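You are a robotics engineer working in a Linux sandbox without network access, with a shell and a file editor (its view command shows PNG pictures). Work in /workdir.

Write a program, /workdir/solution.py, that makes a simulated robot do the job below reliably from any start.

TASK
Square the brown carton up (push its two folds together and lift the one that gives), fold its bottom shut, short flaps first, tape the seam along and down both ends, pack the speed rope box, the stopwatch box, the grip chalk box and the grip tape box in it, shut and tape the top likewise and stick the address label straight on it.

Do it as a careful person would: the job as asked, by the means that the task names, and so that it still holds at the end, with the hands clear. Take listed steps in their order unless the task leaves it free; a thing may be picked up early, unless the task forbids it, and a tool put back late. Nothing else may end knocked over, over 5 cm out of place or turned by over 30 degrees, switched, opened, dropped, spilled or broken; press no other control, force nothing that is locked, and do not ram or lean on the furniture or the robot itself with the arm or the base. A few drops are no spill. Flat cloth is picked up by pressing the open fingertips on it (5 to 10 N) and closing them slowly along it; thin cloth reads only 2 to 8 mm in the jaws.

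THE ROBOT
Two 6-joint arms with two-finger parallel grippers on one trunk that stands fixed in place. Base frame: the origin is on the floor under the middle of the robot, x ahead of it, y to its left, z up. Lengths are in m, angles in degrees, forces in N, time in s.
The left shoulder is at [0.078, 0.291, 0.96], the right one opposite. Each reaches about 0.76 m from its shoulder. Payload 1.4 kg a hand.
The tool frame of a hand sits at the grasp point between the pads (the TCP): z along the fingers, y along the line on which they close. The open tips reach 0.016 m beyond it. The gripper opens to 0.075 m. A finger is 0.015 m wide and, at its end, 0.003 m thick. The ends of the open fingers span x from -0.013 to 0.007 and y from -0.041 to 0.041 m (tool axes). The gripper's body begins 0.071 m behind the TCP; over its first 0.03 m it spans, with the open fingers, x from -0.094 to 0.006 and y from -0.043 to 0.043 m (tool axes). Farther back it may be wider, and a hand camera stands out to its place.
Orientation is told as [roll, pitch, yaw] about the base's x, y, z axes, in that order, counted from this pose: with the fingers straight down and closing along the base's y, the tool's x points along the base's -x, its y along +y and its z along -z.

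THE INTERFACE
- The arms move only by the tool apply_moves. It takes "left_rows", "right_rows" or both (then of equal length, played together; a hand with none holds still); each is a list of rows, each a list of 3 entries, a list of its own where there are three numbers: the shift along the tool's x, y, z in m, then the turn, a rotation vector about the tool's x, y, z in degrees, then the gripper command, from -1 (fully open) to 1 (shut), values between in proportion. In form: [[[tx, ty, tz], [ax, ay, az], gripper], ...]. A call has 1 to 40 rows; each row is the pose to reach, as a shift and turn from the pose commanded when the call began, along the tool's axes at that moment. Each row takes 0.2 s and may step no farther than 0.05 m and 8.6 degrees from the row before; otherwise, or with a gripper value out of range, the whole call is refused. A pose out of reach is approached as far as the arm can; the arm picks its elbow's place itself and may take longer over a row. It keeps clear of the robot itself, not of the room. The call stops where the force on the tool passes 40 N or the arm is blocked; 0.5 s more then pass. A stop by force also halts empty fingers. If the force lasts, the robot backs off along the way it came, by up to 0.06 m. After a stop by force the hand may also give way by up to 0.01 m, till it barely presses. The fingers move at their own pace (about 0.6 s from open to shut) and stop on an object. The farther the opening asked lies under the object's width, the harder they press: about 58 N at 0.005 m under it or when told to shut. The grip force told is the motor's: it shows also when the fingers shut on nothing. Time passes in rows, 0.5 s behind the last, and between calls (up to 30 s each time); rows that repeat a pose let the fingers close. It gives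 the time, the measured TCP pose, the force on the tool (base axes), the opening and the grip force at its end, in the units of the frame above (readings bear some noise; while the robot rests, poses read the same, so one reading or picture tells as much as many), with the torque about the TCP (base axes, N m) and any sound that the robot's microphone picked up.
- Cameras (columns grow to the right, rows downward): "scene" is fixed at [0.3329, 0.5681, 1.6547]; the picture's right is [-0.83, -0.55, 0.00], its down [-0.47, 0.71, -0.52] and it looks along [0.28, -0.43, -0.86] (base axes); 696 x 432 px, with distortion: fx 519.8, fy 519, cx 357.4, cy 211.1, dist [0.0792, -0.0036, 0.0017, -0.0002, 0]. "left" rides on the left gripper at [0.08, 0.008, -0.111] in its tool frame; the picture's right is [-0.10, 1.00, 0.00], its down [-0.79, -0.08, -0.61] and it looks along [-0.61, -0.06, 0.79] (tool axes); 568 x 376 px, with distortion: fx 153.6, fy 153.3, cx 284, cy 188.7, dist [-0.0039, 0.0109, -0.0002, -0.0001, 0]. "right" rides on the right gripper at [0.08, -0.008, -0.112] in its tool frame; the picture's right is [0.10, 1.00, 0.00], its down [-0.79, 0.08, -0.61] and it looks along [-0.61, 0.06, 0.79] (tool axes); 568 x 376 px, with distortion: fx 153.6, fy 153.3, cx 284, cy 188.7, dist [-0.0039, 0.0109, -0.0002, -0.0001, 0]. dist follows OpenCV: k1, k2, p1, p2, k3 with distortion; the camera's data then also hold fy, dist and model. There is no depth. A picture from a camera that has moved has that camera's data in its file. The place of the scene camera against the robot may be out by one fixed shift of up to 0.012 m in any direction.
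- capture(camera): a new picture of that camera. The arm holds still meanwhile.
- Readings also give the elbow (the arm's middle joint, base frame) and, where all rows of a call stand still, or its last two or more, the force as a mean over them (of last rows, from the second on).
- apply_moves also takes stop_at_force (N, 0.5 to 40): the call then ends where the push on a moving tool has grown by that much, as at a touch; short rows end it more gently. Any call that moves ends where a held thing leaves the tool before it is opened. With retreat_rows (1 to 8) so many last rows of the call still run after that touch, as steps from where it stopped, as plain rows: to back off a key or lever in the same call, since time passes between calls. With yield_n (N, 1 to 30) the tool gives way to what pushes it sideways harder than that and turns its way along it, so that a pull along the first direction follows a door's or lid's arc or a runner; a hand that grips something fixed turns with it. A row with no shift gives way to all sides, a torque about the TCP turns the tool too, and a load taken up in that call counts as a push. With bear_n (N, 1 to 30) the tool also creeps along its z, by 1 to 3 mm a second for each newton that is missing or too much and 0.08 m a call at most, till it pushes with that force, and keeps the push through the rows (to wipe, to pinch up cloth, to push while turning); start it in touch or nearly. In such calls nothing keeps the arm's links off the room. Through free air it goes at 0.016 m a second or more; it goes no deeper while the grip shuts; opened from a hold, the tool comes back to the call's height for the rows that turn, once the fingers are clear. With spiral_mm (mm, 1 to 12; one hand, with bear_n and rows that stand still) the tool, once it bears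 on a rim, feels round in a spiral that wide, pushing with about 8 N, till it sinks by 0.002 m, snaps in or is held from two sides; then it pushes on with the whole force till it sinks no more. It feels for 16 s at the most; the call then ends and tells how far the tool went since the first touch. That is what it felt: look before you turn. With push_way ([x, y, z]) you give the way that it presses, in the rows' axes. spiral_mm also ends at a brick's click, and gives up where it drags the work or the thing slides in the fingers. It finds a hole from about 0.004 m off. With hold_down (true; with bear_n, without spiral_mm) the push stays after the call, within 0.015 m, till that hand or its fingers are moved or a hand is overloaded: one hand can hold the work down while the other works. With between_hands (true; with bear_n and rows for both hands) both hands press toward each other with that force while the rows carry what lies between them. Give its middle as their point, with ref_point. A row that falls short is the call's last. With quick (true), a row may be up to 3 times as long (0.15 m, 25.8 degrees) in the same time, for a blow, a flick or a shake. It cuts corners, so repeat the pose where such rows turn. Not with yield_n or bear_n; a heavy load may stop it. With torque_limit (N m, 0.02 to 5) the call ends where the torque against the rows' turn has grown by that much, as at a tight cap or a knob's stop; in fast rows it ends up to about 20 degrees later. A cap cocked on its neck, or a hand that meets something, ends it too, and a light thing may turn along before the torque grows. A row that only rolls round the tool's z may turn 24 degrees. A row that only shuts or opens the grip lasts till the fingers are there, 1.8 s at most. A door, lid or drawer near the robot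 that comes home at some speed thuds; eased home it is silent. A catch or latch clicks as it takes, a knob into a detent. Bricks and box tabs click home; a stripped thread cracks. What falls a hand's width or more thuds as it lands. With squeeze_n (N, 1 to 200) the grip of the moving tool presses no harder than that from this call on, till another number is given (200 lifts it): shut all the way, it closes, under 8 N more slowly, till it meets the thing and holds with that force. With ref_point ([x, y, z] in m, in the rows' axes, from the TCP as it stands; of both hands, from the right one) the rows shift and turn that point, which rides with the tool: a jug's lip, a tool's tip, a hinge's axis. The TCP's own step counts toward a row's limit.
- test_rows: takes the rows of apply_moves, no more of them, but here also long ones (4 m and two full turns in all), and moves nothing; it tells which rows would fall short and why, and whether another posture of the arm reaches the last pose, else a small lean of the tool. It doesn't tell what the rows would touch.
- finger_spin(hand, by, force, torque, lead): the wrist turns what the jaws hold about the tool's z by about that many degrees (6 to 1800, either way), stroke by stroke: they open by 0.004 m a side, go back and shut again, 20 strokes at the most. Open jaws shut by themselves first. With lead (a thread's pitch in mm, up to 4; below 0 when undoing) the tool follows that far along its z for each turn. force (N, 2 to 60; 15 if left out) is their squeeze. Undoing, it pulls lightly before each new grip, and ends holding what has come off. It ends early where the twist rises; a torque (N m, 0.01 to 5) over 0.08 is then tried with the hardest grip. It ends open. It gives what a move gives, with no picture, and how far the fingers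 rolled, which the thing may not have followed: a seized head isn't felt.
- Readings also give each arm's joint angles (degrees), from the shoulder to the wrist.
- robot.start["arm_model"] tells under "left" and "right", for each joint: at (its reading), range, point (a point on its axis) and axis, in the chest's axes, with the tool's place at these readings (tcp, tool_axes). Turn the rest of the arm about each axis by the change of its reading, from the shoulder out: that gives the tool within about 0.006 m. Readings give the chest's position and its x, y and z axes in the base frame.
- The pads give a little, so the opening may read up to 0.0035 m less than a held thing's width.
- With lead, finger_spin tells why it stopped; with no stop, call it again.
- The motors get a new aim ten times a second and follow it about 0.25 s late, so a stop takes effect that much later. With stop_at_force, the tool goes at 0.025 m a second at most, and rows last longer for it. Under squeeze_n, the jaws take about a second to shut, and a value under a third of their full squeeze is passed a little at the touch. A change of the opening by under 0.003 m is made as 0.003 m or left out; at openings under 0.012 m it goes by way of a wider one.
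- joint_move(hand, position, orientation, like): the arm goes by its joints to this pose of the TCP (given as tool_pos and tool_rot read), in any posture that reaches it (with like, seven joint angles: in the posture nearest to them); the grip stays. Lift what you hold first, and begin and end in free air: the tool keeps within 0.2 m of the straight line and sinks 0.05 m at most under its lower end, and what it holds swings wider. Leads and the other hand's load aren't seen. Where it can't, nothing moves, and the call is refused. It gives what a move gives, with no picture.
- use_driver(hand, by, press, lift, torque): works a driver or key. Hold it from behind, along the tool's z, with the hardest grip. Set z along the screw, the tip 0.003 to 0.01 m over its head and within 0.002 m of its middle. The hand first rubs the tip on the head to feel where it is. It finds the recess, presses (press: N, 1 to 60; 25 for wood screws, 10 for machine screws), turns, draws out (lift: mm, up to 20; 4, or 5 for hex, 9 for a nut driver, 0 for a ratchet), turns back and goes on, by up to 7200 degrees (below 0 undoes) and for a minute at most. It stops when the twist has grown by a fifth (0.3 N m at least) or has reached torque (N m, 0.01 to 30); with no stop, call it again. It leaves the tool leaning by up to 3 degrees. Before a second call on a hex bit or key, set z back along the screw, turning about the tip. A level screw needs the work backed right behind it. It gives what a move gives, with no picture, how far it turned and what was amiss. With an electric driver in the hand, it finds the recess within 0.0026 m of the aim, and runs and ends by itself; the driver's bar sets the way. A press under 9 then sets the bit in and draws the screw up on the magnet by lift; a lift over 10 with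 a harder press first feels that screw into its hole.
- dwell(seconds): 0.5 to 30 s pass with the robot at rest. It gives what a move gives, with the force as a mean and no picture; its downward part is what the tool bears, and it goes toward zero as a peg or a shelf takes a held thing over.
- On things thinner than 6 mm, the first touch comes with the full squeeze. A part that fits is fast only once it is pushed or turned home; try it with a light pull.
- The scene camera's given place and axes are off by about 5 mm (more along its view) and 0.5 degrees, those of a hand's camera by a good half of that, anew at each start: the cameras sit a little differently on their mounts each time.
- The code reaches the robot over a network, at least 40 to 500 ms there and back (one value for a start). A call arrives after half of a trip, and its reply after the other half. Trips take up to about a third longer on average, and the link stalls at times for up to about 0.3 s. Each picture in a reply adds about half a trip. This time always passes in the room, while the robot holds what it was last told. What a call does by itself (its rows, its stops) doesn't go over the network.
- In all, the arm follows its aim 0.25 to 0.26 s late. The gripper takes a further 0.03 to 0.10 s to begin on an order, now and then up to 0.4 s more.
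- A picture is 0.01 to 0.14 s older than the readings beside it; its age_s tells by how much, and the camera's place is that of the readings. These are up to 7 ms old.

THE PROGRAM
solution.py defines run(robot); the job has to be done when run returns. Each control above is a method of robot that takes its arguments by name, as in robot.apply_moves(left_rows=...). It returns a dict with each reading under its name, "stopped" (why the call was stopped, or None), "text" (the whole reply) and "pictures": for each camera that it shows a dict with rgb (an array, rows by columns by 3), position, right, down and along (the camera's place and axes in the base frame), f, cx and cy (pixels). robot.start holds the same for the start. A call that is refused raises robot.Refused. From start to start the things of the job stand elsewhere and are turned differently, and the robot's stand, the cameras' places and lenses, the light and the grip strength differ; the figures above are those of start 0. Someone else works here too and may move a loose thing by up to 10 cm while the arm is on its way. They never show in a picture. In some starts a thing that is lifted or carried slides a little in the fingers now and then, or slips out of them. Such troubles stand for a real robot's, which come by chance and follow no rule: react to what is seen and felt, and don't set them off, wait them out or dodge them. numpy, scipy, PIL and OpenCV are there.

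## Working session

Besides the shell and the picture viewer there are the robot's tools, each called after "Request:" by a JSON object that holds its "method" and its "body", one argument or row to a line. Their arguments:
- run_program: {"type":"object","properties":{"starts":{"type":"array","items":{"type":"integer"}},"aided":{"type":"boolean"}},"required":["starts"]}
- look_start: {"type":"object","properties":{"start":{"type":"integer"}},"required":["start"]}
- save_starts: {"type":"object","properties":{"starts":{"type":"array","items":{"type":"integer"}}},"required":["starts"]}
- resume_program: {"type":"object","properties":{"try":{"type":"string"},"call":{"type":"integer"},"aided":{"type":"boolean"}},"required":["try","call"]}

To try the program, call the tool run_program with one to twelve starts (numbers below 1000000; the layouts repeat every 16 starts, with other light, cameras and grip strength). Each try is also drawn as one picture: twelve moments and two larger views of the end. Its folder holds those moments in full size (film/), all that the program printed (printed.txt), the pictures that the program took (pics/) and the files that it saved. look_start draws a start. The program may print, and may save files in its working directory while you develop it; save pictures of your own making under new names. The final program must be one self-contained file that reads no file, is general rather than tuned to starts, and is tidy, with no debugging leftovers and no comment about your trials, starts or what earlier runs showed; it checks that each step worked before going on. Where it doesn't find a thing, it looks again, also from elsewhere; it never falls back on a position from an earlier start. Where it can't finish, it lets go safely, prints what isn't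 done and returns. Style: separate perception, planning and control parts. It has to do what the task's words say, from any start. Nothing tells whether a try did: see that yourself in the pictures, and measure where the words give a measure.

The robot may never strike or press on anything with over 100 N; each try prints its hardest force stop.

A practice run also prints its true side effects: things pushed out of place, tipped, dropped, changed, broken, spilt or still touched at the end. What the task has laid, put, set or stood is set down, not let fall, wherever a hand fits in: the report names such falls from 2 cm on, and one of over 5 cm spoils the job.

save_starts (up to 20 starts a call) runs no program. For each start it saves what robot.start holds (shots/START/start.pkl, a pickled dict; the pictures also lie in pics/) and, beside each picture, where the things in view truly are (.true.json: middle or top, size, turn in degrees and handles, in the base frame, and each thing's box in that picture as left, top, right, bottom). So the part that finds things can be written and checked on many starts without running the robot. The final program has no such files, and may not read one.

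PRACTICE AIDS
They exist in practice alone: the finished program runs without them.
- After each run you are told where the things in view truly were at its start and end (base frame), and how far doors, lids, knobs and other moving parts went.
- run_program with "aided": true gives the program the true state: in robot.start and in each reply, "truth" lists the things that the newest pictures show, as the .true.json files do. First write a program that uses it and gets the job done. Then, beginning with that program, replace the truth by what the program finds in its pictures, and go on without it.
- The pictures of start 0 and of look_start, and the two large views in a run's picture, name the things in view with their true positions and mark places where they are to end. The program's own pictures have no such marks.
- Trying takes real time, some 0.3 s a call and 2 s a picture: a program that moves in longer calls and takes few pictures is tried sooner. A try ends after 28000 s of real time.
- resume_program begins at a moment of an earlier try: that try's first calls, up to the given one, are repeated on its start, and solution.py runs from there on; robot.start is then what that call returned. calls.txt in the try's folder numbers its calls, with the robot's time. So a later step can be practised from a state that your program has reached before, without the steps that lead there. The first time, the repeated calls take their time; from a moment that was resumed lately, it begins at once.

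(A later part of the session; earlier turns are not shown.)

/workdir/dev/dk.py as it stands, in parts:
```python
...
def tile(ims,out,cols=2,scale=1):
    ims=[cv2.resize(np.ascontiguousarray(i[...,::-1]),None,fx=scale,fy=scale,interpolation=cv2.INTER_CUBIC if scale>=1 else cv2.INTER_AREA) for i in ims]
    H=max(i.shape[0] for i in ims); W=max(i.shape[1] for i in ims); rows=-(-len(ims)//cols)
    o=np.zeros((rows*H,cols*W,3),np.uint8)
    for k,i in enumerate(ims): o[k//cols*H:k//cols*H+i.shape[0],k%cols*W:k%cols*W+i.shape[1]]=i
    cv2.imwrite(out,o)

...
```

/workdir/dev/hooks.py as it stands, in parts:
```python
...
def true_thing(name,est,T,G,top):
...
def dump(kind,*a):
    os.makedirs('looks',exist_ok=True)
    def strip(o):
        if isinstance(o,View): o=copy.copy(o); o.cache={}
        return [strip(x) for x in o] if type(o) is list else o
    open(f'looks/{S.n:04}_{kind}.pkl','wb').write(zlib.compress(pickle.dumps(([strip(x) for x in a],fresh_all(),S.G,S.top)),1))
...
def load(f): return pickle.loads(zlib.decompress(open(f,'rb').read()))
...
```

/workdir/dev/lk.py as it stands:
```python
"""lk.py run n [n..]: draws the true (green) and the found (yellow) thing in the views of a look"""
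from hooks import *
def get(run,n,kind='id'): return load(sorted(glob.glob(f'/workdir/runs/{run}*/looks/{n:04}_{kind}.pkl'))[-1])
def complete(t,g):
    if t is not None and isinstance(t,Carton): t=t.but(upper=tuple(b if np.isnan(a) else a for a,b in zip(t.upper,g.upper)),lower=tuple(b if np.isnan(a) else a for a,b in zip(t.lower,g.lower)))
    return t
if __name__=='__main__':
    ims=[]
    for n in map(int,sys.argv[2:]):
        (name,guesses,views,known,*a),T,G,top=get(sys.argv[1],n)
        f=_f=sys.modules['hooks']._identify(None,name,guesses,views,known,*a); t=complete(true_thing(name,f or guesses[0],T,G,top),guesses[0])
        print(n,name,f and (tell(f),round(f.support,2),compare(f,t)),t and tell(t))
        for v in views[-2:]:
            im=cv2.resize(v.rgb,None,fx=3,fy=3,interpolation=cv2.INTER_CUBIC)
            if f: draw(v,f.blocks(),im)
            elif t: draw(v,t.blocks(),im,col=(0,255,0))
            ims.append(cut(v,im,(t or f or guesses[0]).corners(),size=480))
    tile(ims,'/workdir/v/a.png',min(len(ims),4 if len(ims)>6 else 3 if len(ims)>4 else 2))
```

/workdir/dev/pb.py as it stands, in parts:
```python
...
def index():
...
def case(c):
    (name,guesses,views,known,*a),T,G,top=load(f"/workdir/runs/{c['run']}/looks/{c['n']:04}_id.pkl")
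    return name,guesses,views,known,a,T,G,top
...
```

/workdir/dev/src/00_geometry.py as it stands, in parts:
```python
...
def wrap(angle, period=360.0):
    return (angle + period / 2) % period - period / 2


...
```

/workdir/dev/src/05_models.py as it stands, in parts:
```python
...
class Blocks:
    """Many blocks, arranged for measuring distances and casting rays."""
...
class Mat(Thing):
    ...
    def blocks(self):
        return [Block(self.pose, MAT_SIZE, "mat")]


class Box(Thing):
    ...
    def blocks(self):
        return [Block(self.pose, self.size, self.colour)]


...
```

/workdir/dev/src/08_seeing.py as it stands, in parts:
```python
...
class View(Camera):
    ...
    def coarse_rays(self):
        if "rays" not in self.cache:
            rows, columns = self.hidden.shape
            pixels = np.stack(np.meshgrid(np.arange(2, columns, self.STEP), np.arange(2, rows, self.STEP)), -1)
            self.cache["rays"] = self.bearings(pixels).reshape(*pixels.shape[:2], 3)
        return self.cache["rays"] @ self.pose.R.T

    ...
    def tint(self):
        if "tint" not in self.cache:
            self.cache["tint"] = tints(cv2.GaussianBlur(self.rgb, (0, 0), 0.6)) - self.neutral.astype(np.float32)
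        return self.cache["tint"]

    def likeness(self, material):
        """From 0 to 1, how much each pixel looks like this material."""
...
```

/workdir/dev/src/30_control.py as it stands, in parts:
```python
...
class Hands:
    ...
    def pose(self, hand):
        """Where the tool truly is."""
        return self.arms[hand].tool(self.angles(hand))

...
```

View /workdir/v/a.png

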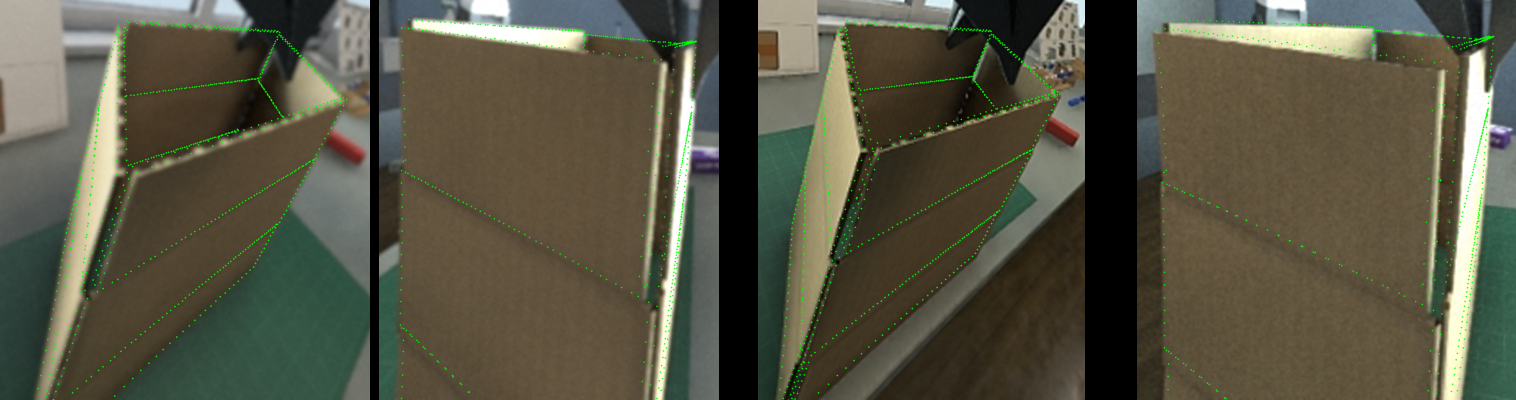

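```bash
cd /workdir/dev; export OMP_NUM_THREADS=1 OPENBLAS_NUM_THREADS=1; cat > px.py <<'EOF'
"""collects pixel samples labelled by the true models"""
from pb import *
def labels(v,things):
    rays=v.coarse_rays(); B=[(k,b) for k,t in enumerate(things) for b in t.blocks()]
    hits=Blocks([b for _,b in B]).hits(v.pose.p,rays.reshape(-1,3)); d=hits.min(0); who=np.array([k for k,_ in B])[hits.argmin(0)]
    who=np.where(d<9,who,-1).reshape(rays.shape[:2]); clear=v.clear_to[2::4,2::4]
    who[clear<np.minimum(d.reshape(who.shape),0.8)]=-2
    return who
def one(c):
    name,guesses,views,known,a,T,G,top=case(c); t=true_thing(name,guesses[0],T,G,top)
    if t is None or name not in('carton',*Box.KINDS): return []
    t=complete(t,guesses[0]); out=[]
    if name in Box.KINDS and t.tilt>5: return []
    for v in views:
        who=labels(v,[t]+list(known)); m=(who==0).astype(np.uint8)
        ins=cv2.erode(m,np.ones((3,3),np.uint8))>0 if name=='carton' else m>0
        near=(cv2.dilate(m,np.ones((21,21),np.uint8))>0)&(cv2.dilate(m,np.ones((5,5),np.uint8))==0)&(who!=-2)
        F=np.dstack([v.tint(),v.rgb.max(-1),v.likeness(t.blocks()[0].material)])[2::4,2::4]; rng=np.random.default_rng(0)
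        for lab,mm in ((1,ins),(0,near)):
            X=F[mm]; X=X[rng.permutation(len(X))[:300]]; out.append((name,lab,c['run'],X))
    return out
if __name__=='__main__':
    C=index(); C=[c for k,c in enumerate(C) if c['name']!='carton' or k%2]
    with mp.Pool(2) as p: R=sum(p.map(one,C,4),[])
    pickle.dump(R,open('/tmp/px.pkl','wb'))
EOF
time python px.py; cat > px2.py <<'EOF'
from dk import *
R=pickle.load(open('/tmp/px.pkl','rb')); ims=[]
for name in ('carton',*Box.KINDS):
    X=[np.vstack([r[3] for r in R if r[0]==name and r[1]==l]) for l in (1,0)]
    print(name,len(X[0]),'inside like>.5: %.2f outside: %.2f'%tuple((x[:,4]>.5).mean() for x in X))
    hue=lambda x:np.degrees(np.arctan2(x[:,1],x[:,0])); h0=COLOURS['card' if name=='carton' else Box.KINDS[name][0]][0]
    for a,b,ra,rb in ((lambda x:wrap(hue(x)-h0),lambda x:np.hypot(x[:,0],x[:,1]),(-60,60),(0,1.2)),(lambda x:x[:,2],lambda x:np.hypot(x[:,0],x[:,1]),(-2.5,1.5),(0,1.2))):
        H=[np.histogram2d(b(x),a(x),75,(rb,ra))[0][::-1]/len(x) for x in X]; im=np.dstack([np.clip(H[1]*3e2,0,1)**.4,np.clip(H[0]*3e2,0,1)**.4,0*H[0]])
        im=cv2.resize((im*255).astype(np.uint8),(300,300),interpolation=0); im[::50]=70; im[:,::(50 if ra[0]==-60 else 75)]=70; ims.append(im)
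tile(ims[::2]+ims[1::2],'/workdir/v/a.png',5)
EOF
python px2.py
```

```text
carton 190279 inside like>.5: 0.87 outside: 0.08
speed rope box 12532 inside like>.5: 0.70 outside: 0.06
grip chalk box 9649 inside like>.5: 0.67 outside: 0.03
grip tape box 14335 inside like>.5: 0.71 outside: 0.00
stopwatch box 11888 inside like>.5: 0.67 outside: 0.00
real	0m40.803s
user	1m16.102s
sys	0m3.906s
```

View /workdir/v/a.png

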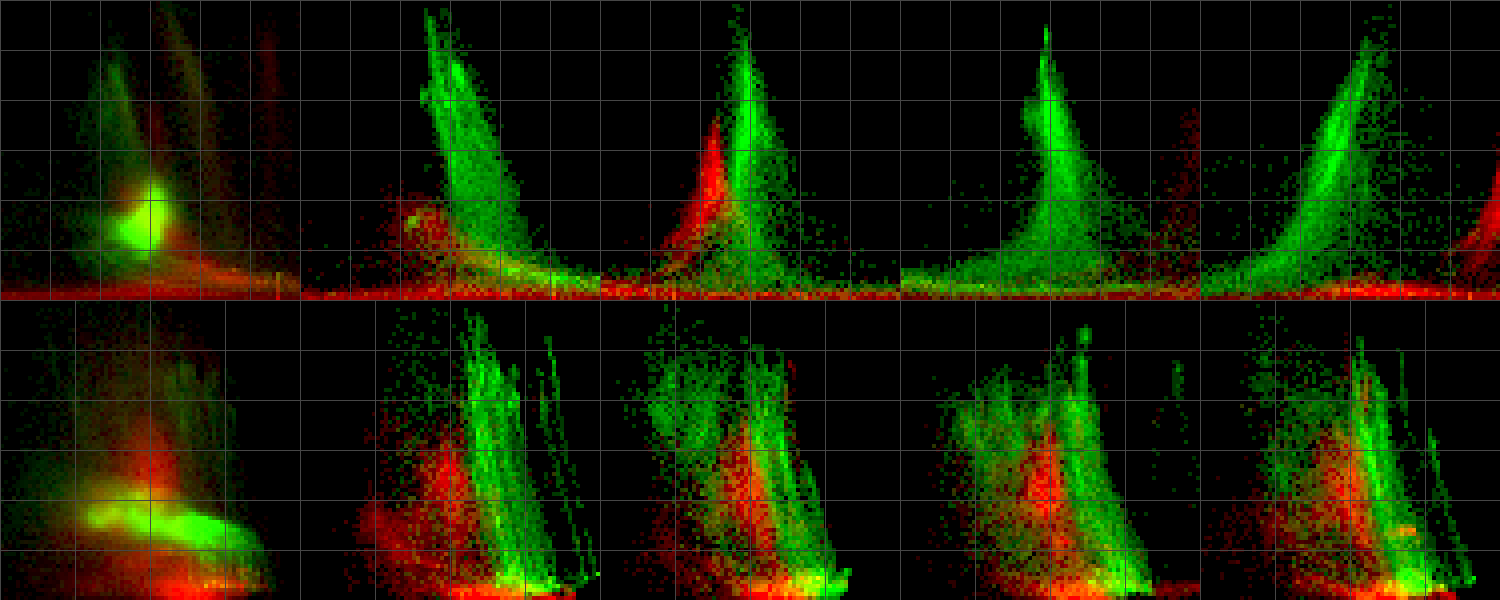

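```bash
cd /workdir; ls dev dev/src; wc -l dev/src/*; cat dev/src/08_seeing.py dev/src/12_tracking.py
```

```text
dev:
__pycache__
an1.py
an10.py
an11.py
an12.py
an13.py
an14.py
an15.py
an16.py
an17.py
an18.py
an19.py
an2.py
an20.py
an21.py
an22.py
an23.py
an24.py
an25.py
an26.py
an27.py
an28.py
an29.py
an3.py
an30.py
an31.py
an32.py
an4.py
an5.py
an6.py
an7.py
an8.py
an9.py
b1.py
b10.py
b11.py
b12.py
b13.py
b14.py
b15.py
b16.py
b2.py
b3.py
b4.py
b5.py
b6.py
b7.py
b8.py
b9.py
c1.py
c2.py
cal
dk.py
dk_old.py
dr.py
e1.py
e20.py
e21.py
e22.py
e23.py
ed.py
f1.py
f2.py
f3.py
f4.py
f5.py
f6.py
f7.py
f8.py
fl.py
g1.py
g2.py
g3.py
g4.py
g5.py
g6.py
g7.py
g8.py
h1.py
hist.py
hooks.py
ih.py
ih2.py
kin0.py
kit.py
lk.py
m.sh
m1.out
m2.out
mock.out
mock.py
p.sh
pb.py
probeS.pkl
px.py
px2.py
q.py
q2.py
r.sh
sh.py
src
src_old
sv.py
t.py
tr.sh
why.py
x.py

dev/src:
00_geometry.py
05_models.py
08_seeing.py
10_calibration.py
12_tracking.py
20_gestures.py
25_planning.py
30_control.py
35_worker.py
40_skills.py
60_job.py
   254 dev/src/00_geometry.py
   301 dev/src/05_models.py
   282 dev/src/08_seeing.py
   170 dev/src/10_calibration.py
    61 dev/src/12_tracking.py
   381 dev/src/20_gestures.py
   241 dev/src/25_planning.py
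   236 dev/src/30_control.py
   299 dev/src/35_worker.py
   865 dev/src/40_skills.py
    21 dev/src/60_job.py
  3111 total


# =====================================================================================
# Perception: colours, edges, and fitting a model to pictures
# =====================================================================================

# Hue and its tolerance, then the ranges of saturation and brightness, all relative to the colour of the table.
COLOURS = {"card": (-51, 17, (0.17, 0.44), (-1.15, 9)), "tape": (-58, 12, (0.47, 9), (-1.6, 9)),
           "orange": (-42, 22, (0.24, 9), (-1.6, 9)), "red": (-2, 14, (0.35, 9), (-1.8, 9)),
           "purple": (63, 17, (0.18, 9), (-2.2, 9)), "blue": (132, 20, (0.18, 9), (-2.2, 9)),
           "green": (211, 10, (0.22, 9), (-2.2, 9)), "mat": (195, 8, (0.2, 0.85), (-2, 9)),
           "white": (0, 400, (-1, 0.15), (0.12, 9)), "dark": (0, 400, (-1, 0.3), (-9, -0.55)),
           "drawing": (-45, 25, (0.13, 9), (-2, 0.3))}
PRINTED = [colour for colour, _ in Box.KINDS.values()]
DAB = cv2.getStructuringElement(cv2.MORPH_ELLIPSE, (9, 9))


def within(values, low, high, blur):
    return np.clip(0.5 + np.minimum(values - low, high - values) / blur, 0, 1)


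def tints(rgb):
    """Red and blue against green, and brightness, on a logarithmic scale."""
    r, g, b = np.moveaxis(np.log(np.asarray(rgb, np.float32) + 8), -1, 0)
    return np.stack([r - g, b - g, (r + g + b) / 3], -1)


def sample(image, pixels, outside=0.0):
    flat = np.ascontiguousarray(pixels.reshape(len(pixels), -1, 2), np.float32)
    values = cv2.remap(image, flat, None, cv2.INTER_LINEAR, borderValue=(outside,) * 4)
    return values.reshape(pixels.shape[:-1] + image.shape[2:])


class View(Camera):
    """A picture with its camera, and with what the robot itself covers in it."""

    STEP = 4

    def __init__(self, picture, name):
        super().__init__(picture)
        self.name, self.rgb = name, np.ascontiguousarray(picture["rgb"], np.uint8)
        self.hidden = np.zeros(self.rgb.shape[:2], bool)
        self.angles, self.clear_to, self.neutral, self.cache = None, None, vec(-0.08, -0.02, 4.9), {}

    def coarse_rays(self):
        if "rays" not in self.cache:
            rows, columns = self.hidden.shape
            pixels = np.stack(np.meshgrid(np.arange(2, columns, self.STEP), np.arange(2, rows, self.STEP)), -1)
            self.cache["rays"] = self.bearings(pixels).reshape(*pixels.shape[:2], 3)
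        return self.cache["rays"] @ self.pose.R.T

    def mark_robot(self, balls):
        rays, centres, radii = self.coarse_rays(), balls[:, :3] - self.pose.p, balls[:, 3]
        along = rays @ centres.T
        covered = (along > 0) & ((centres ** 2).sum(1) - along ** 2 < radii ** 2)
        self.clear_to = np.where(self.hidden, np.float32(0), self.in_full(np.where(covered, along - radii, 9).min(-1)))
        self.clear_to = self.behind([TRUNK]).clear_to

    def in_full(self, depth):
        return cv2.resize(cv2.erode(depth.astype(np.float32), np.ones((3, 3), np.uint8)), self.hidden.shape[::-1],
                          interpolation=cv2.INTER_NEAREST)

    def behind(self, blocks):
        """This view with what these blocks cover taken as unseen."""
        rays, view = self.coarse_rays(), copy.copy(self)
        depth = Blocks(blocks).hits(self.pose.p, rays.reshape(-1, 3)).min(0, initial=9).reshape(rays.shape[:2])
        view.clear_to = np.minimum(self.clear_to, self.in_full(depth))
        return view

    def shows(self, points, pixels=None):
        """Which of these points lie in the picture and are not covered."""
        pixels = self.project(points) if pixels is None else pixels
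        return sample(self.clear_to, pixels) > np.linalg.norm(points - self.pose.p, axis=-1)

    def table_tints(self):
        rays = self.coarse_rays()
        points = self.pose.p + rays * ((TABLE - self.pose.p[2]) / np.minimum(rays[..., 2:], -1e-3))
        found = tints(self.rgb[2::self.STEP, 2::self.STEP])
        pale = np.hypot(found[..., 0] + 0.08, found[..., 1] + 0.02) < 0.16
        return found[pale & (abs(points[..., :2] - (0.54, -0.05)) < (0.14, 0.55)).all(-1) & self.shows(points)]

    def balance(self, neutral):
        """Takes over the camera's colour of the table, at the brightness that the table has in this picture."""
        table = self.table_tints()
        self.neutral, self.cache = np.r_[neutral[:2], np.median(table[:, 2]) if len(table) > 150 else neutral[2]], {}

    def tint(self):
        if "tint" not in self.cache:
            self.cache["tint"] = tints(cv2.GaussianBlur(self.rgb, (0, 0), 0.6)) - self.neutral.astype(np.float32)
        return self.cache["tint"]

    def likeness(self, material):
        """From 0 to 1, how much each pixel looks like this material."""
        if material not in self.cache:
            red, blue, brightness = np.moveaxis(self.tint(), -1, 0)
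            hue, tolerance, saturations, brightnesses = COLOURS[material]
            tolerance = tolerance + 22 * (self.rgb.max(-1) > 244)
            like = (within(wrap(np.degrees(np.arctan2(blue, red)) - hue), -tolerance, tolerance, 8)
                    * within(np.hypot(red, blue), *saturations, 0.08)
                    * within(brightness, *brightnesses, 0.25)).astype(np.float32)
            self.cache[material] = cv2.morphologyEx(like, cv2.MORPH_CLOSE, DAB) if material in PRINTED else like
        return self.cache[material]


def all_lines(blocks):
    return np.vstack([block.lines() for block in blocks])


class Edges:
    """Short pieces of a model's edges in one view, each with the picture's edges that lie across its normal."""

    PEAKS = 4

    def __init__(self, view, blocks, others, reach):
        self.view, lines = view, all_lines(blocks)
        counts = np.linalg.norm(lines[:, 1] - lines[:, 0], axis=1) * view.K[0, 0] / np.linalg.norm(lines.mean(1) - view.pose.p, axis=1)
        counts = np.where(counts < 2.5, 0, np.ceil(np.minimum(counts, 150) / 11)).astype(int)
        self.line = np.repeat(np.arange(len(lines)), counts)
        self.share = np.concatenate([(np.arange(n) + 0.5) / n for n in counts])
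        self.points = self.on(lines)
        along = (lines[self.line, 1] - lines[self.line, 0]) / counts[self.line, None] * 0.3
        self.pixels = view.project(self.points)
        self.tangent = view.project(self.points + along) - self.pixels
        length = np.linalg.norm(self.tangent, axis=1) + 1e-9
        self.normal = self.tangent[:, ::-1] * (-1, 1) / length[:, None]
        self.offsets, self.weights = np.zeros((2, len(self.line), self.PEAKS))
        self.gradient = np.zeros((len(self.line), 3))
        self.keep((length > 0.7) & (length < 20))
        if len(self.line):
            self.keep(view.shows(self.points[:, None], self.pixels[:, None] + vec(-3, 0, 3)[:, None] * self.normal[:, None]).all(1))
        sides = self.visible_sides(blocks, others) if len(self.line) else None
        if len(self.line):
            self.gradient = np.stack([((view.project(self.points + 1e-4 * axis) - self.pixels) * self.normal).sum(1) / 1e-4
                                      for axis in np.eye(3)], 1)
            self.measure(sides, reach)

    def on(self, lines):
        return lines[self.line, 0] + self.share[:, None] * (lines[self.line, 1] - lines[self.line, 0])

    def keep(self, which):
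        for name in ("line", "share", "points", "pixels", "tangent", "normal", "offsets", "weights", "gradient"):
            setattr(self, name, getattr(self, name)[which])

    def visible_sides(self, blocks, others):
        """Drops hidden pieces and seams within a plane; returns the materials on the two sides of the others."""
        view, scene = self.view, Blocks(blocks + others)
        rays = self.points - view.pose.p
        distance = np.linalg.norm(rays, axis=1)
        seen = scene.hits(view.pose.p, rays / distance[:, None]).min(0) > distance - 0.002
        self.keep(seen)
        if not seen.any():
            return None
        own = {block.material for block in blocks}
        kinds = np.array([block.material if block.material in own else "" for block in blocks + others])
        materials, normals, spots = [], [], []
        for side in (-0.8, 0.8):
            rays = view.bearings(self.pixels + side * self.normal) @ view.pose.R.T
            hits = scene.hits(view.pose.p, rays)
            block, depth = hits.argmin(0), hits.min(0)
            spots.append(view.pose.p + rays * np.minimum(depth, 9)[:, None])
            local = np.einsum("nj,njk->nk", spots[-1] - scene.p[block, 0], scene.R[block])
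            normals.append(scene.R[block, :, (abs(local) - scene.half[block, 0]).argmax(1)])
            materials.append(np.where(depth < 9, kinds[block], ""))
        flush = (abs((normals[0] * normals[1]).sum(1)) > 0.97) & (abs(((spots[0] - spots[1]) * normals[0]).sum(1)) < 0.003)
        real = (materials[0] != materials[1]) | (~flush & (materials[0] != ""))
        self.keep(real)
        return materials[0][real], materials[1][real]

    def measure(self, sides, reach):
        """Finds the strongest edges across each piece, weighted by how well the colours beside them fit."""
        half = int(np.clip(reach * np.median(np.linalg.norm(self.gradient, axis=1)), 3, 25)) + 3
        steps = np.arange(-half, half + 0.1, 0.5)
        grid = (self.pixels[:, None, None] + steps[:, None, None] * self.normal[:, None, None]
                + vec(-1.2, -0.4, 0.4, 1.2)[:, None] * self.tangent[:, None, None])
        profile = sample(self.view.tint(), grid).mean(2)
        slope = np.linalg.norm(profile[:, 2:] - profile[:, :-2], axis=-1)[:, 4:-4]
        middle, before, after = slope[:, 1:-1], slope[:, :-2], slope[:, 2:]
        weights = np.where((middle > before) & (middle >= after), middle ** 2 / (middle ** 2 + 0.04 ** 2), 0)
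        offsets = steps[6:-6] + 0.25 * np.clip((after - before) / (2 * middle - before - after + 1e-9), -1, 1)
        clear = self.view.shows(self.points[:, None, None], grid).all(2)
        weights *= clear[:, :-12] & clear[:, 12:]
        for material in set(np.concatenate(sides)) - {""}:
            likeness = sample(self.view.likeness(material), grid).mean(2)
            beside = [(likeness[:, :-12] + likeness[:, 2:-10]) / 2, (likeness[:, 10:-2] + likeness[:, 12:]) / 2]
            least = 0.5 if material in PRINTED else 0.15
            for own, other, like in zip(sides, sides[::-1], beside):
                weights[own == material] *= least + (1 - least) * like[own == material]
                weights[(own != material) & (other == material)] *= 1 - 0.85 * like[(own != material) & (other == material)]
        best = np.argsort(-weights, axis=1)[:, :self.PEAKS]
        self.offsets, self.weights = np.take_along_axis(offsets, best, 1), np.take_along_axis(weights, best, 1)


def match_edges(shifts, offsets, weights, blur):
    """For pieces shifted along their normals: how well each is matched, and the offset that draws it."""
    nearness = weights * np.exp(-0.5 * ((shifts[..., None] - offsets) / blur) ** 2)
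    matched = nearness.sum(-1)
    return matched, (nearness * offsets).sum(-1) / (matched + 1e-9)


def fit(vary, spread, views, others=(), reach=0.012, rounds=2):
    """The thing vary(x) that best fits the edges in the views, for x about as large as `spread`.

    It carries `support` (the share of its edges that were found), `score` and the uncertainty of x (`doubt`)."""
    x, spread, rng = np.zeros(len(spread)), np.asarray(spread, float), np.random.default_rng(0)
    for turn in range(rounds):
        blocks = vary(*x).blocks()
        edges = [Edges(view, blocks, list(others), reach / (1 + turn)) for view in views]
        lines = all_lines(blocks)
        motions = [(all_lines(vary(*(x + 0.01 * step)).blocks()) - lines) * 100 for step in np.diag(spread)]
        J = np.vstack([np.stack([(e.gradient * e.on(motion)).sum(1) for motion in motions], 1) for e in edges])
        offsets, weights = np.vstack([e.offsets for e in edges]), np.vstack([e.weights for e in edges])
        tries = rng.normal(size=(1 if turn else 16, len(x))) * (0 if turn else 0.7)
        tries[0] = 0
        for blur in (1.2, 1.0, 0.8, 0.8, 0.8) if turn else (3, 2.4, 2, 1.6, 1.3, 1.0, 1.0, 0.8, 0.8):
            matched, drawn = match_edges(tries @ J.T, offsets, weights, blur)
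            weight = matched / (matched + 0.15) / blur ** 2 / 3
            normal = np.einsum("sm,mi,mj->sij", weight, J, J, optimize=True) + np.eye(len(x))
            tries = np.linalg.solve(normal, ((weight * drawn) @ J - x / spread)[..., None])[..., 0]
        scores = (np.log(1 + matched / 0.15) - 0.5).sum(1) / 3 - 0.5 * ((tries + x / spread) ** 2).sum(1)
        best = scores.argmax()
        x = x + spread * tries[best]
    return vary(*x).but(support=np.minimum(matched[best], 1).sum() / (len(J) + 5), score=scores[best], pieces=len(J),
                        doubt=spread * np.sqrt(np.diag(np.linalg.inv(normal[best]))))


def search(thing, views, extent, turns, places=3, each=4):
    """Guesses at which the thing's colours fill its shape and end there, within an extent (x, y) about its pose and among these turns.

    Yields some guesses for each of the best places."""
    cell, layer = 0.005, 0.025
    parts = [(b.material, b.inner_points(0.012) - thing.pose.p * (1, 1, 0)) for b in thing.marks()]
    reach = int(max(np.linalg.norm(points[:, :2], axis=1).max() for _, points in parts) / cell) + 7
    xs, ys = [np.arange(-int(half / cell) - reach, int(half / cell) + reach + 1) * cell for half in extent]
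    plane = np.stack(np.meshgrid(xs, ys, [0], indexing="ij"), -1)[:, :, 0] + thing.pose.p * (1, 1, 0)
    slices = {}
    for material, points in parts:
        for level in set(np.round(points[:, 2] / layer)):
            slices.setdefault((material, level), []).append(points[np.round(points[:, 2] / layer) == level])
    scores = np.zeros((len(turns), len(xs) - 2 * reach, len(ys) - 2 * reach))
    for (material, _), points in slices.items():
        points = np.vstack(points)
        level, votes, seen = plane + Z * points[:, 2].mean(), 0, 0
        for view in views:
            pixels = view.project(level)
            shows = view.shows(level, pixels)
            votes, seen = votes + shows * sample(view.likeness(material), pixels), seen + shows
        votes = ((votes + 0.1) / (seen + 1)).astype(np.float32)
        for k, turn in enumerate(turns):
            cells = np.round((points @ rz(turn).T)[:, :2] / cell).astype(int) + reach
            stamp = np.zeros((2 * reach + 1, 2 * reach + 1), np.float32)
            np.add.at(stamp, tuple(cells.T), 1)
            ring = np.subtract(*[cv2.dilate(np.sign(stamp), np.ones((size, size))) for size in (11, 7)])
            scores[k] += cv2.matchTemplate(votes, stamp - ring * np.float32(0.5 * len(points) / ring.sum()), cv2.TM_CCORR)
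    scores /= sum(len(points) for _, points in parts)
    for _ in range(places):
        guesses, around = [], np.unravel_index(scores.argmax(), scores.shape)[1:]
        for _ in range(each):
            k, i, j = np.unravel_index(scores.argmax(), scores.shape)
            guesses.append(thing.varied(xs[i + reach], ys[j + reach], turns[k]).but(filled=scores[k, i, j]))
            scores[abs(np.array(turns) - turns[k]) < 16, max(i - 3, 0):i + 4, max(j - 3, 0):j + 4] = 0
        scores[:, max(around[0] - 12, 0):around[0] + 13, max(around[1] - 12, 0):around[1] + 13] = 0
        yield guesses


def hulls(things):
    return [block for thing in things for block in thing.hull()]


def by_score(thing):
    return thing.score


def find(thing, views, extent, turns, known=(), each=4):
    """The thing where the views show it, within an extent about its pose and at one of these turns from it; or None."""
    others, fits = hulls(known), []
    for guesses in search(thing, [view.behind(others) for view in views], extent, turns, each=each):
        fits += [fit(guess.varied, (0.011, 0.011, 9), views, others, 0.02) for guess in guesses]
        fits += [fit(max(fits, key=by_score).varied, (0.011, 0.011, 9), views, others, 0.016)]
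        if max(fits, key=by_score).support > 1.3 * thing.SUPPORT:
            break
    best = max(fits, key=by_score)
    return best if best.support > thing.SUPPORT else None


# =====================================================================================
# Perception: following the things through the job
# =====================================================================================


def recognise(guesses, views, known, extent=0.12, turns=30):
    """The best fit at one of the guesses or within an extent about the first; None if the views do not bear it out."""
    others = hulls(known)
    fits = [fit(guess.varied, (0.008, 0.008, 5), views, others, 0.016) for guess in guesses]
    for k, form in enumerate([guesses[0]] + guesses[0].other_forms()):
        found = find(form, views, (extent, extent), np.arange(-turns, turns + 1, 6), known, each=2)
        fits += [found.but(score=found.score - 2 * k)] if found else []
    best = max(fits, key=by_score)
    return best if best.support > best.SUPPORT else None


def edge_score(blocks, views, others):
    """How well the views bear out the edges of these blocks, just where they are."""
    edges = [Edges(view, blocks, others, 0.004) for view in views]
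    offsets, weights = np.vstack([e.offsets for e in edges]), np.vstack([e.weights for e in edges])
    matched = match_edges(np.zeros(len(offsets)), offsets, weights, 1.3)[0]
    return (np.log(1 + matched / 0.15) - 0.5).sum() / 3


def fit_carton(carton, views, known, flaps):
    """The carton with its shear and these upper flaps as the views show them. Each flap has a range of angles."""
    others = hulls(known)
    for wall, (low, high) in flaps.items():
        rest = others + [block for k, block in enumerate(carton.blocks()) if k != 4 + wall]
        carton = carton.folded({wall: max(np.arange(low, high + 1, 5), key=lambda angle: edge_score([carton.flap(wall, angle)], views, rest)
                                          - min(abs(angle - carton.upper[wall]) / 15, 2))})

    def vary(x, y, yaw, shear, *bends):
        bent = carton.folded({wall: carton.upper[wall] + bend for wall, bend in zip(flaps, bends)})
        return bent.sheared(carton.shear + shear, 3).varied(x, y, yaw)

    return fit(vary, (0.004, 0.004, 2, 3) + (4,) * len(flaps), views, others, 0.01)


def fit_in_hand(thing, tool, views, others):
    """A thing, given in the tool's frame, where it has slid to between the jaws."""
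    def vary(x, y, z, *turn):
        return thing.but(pose=tool @ Pose((x, y, z), rotation(turn)) @ thing.pose)

    found = fit(vary, (0.005, 0.001, 0.005, 1, 6, 1), views, others, 0.016)
    return found.but(pose=tool.inverse() @ found.pose)


def tape_track(carton, stretch):
    """Points across the tape's way (rows), from the near end wall (below -0.103) over the top to the far one, and their normals."""
    along, across = np.meshgrid(np.arange(*stretch, 0.005), (-0.058, -0.045, -0.008, 0.008, 0.045, 0.058), indexing="ij")
    down = np.maximum(0, abs(along) - 0.103)
    points = np.stack([np.clip(along, -0.103, 0.103), across, 0.05 - down], -1)
    return carton.pose.at(points), np.where(down[:, :1] > 0, np.sign(along[:, :1]) * X, Z) @ carton.pose.R.T


def fit_contents(carton, views, packed):
    """The packed boxes, which are given and returned in the carton's frame, where the views show them."""
    return packed
```

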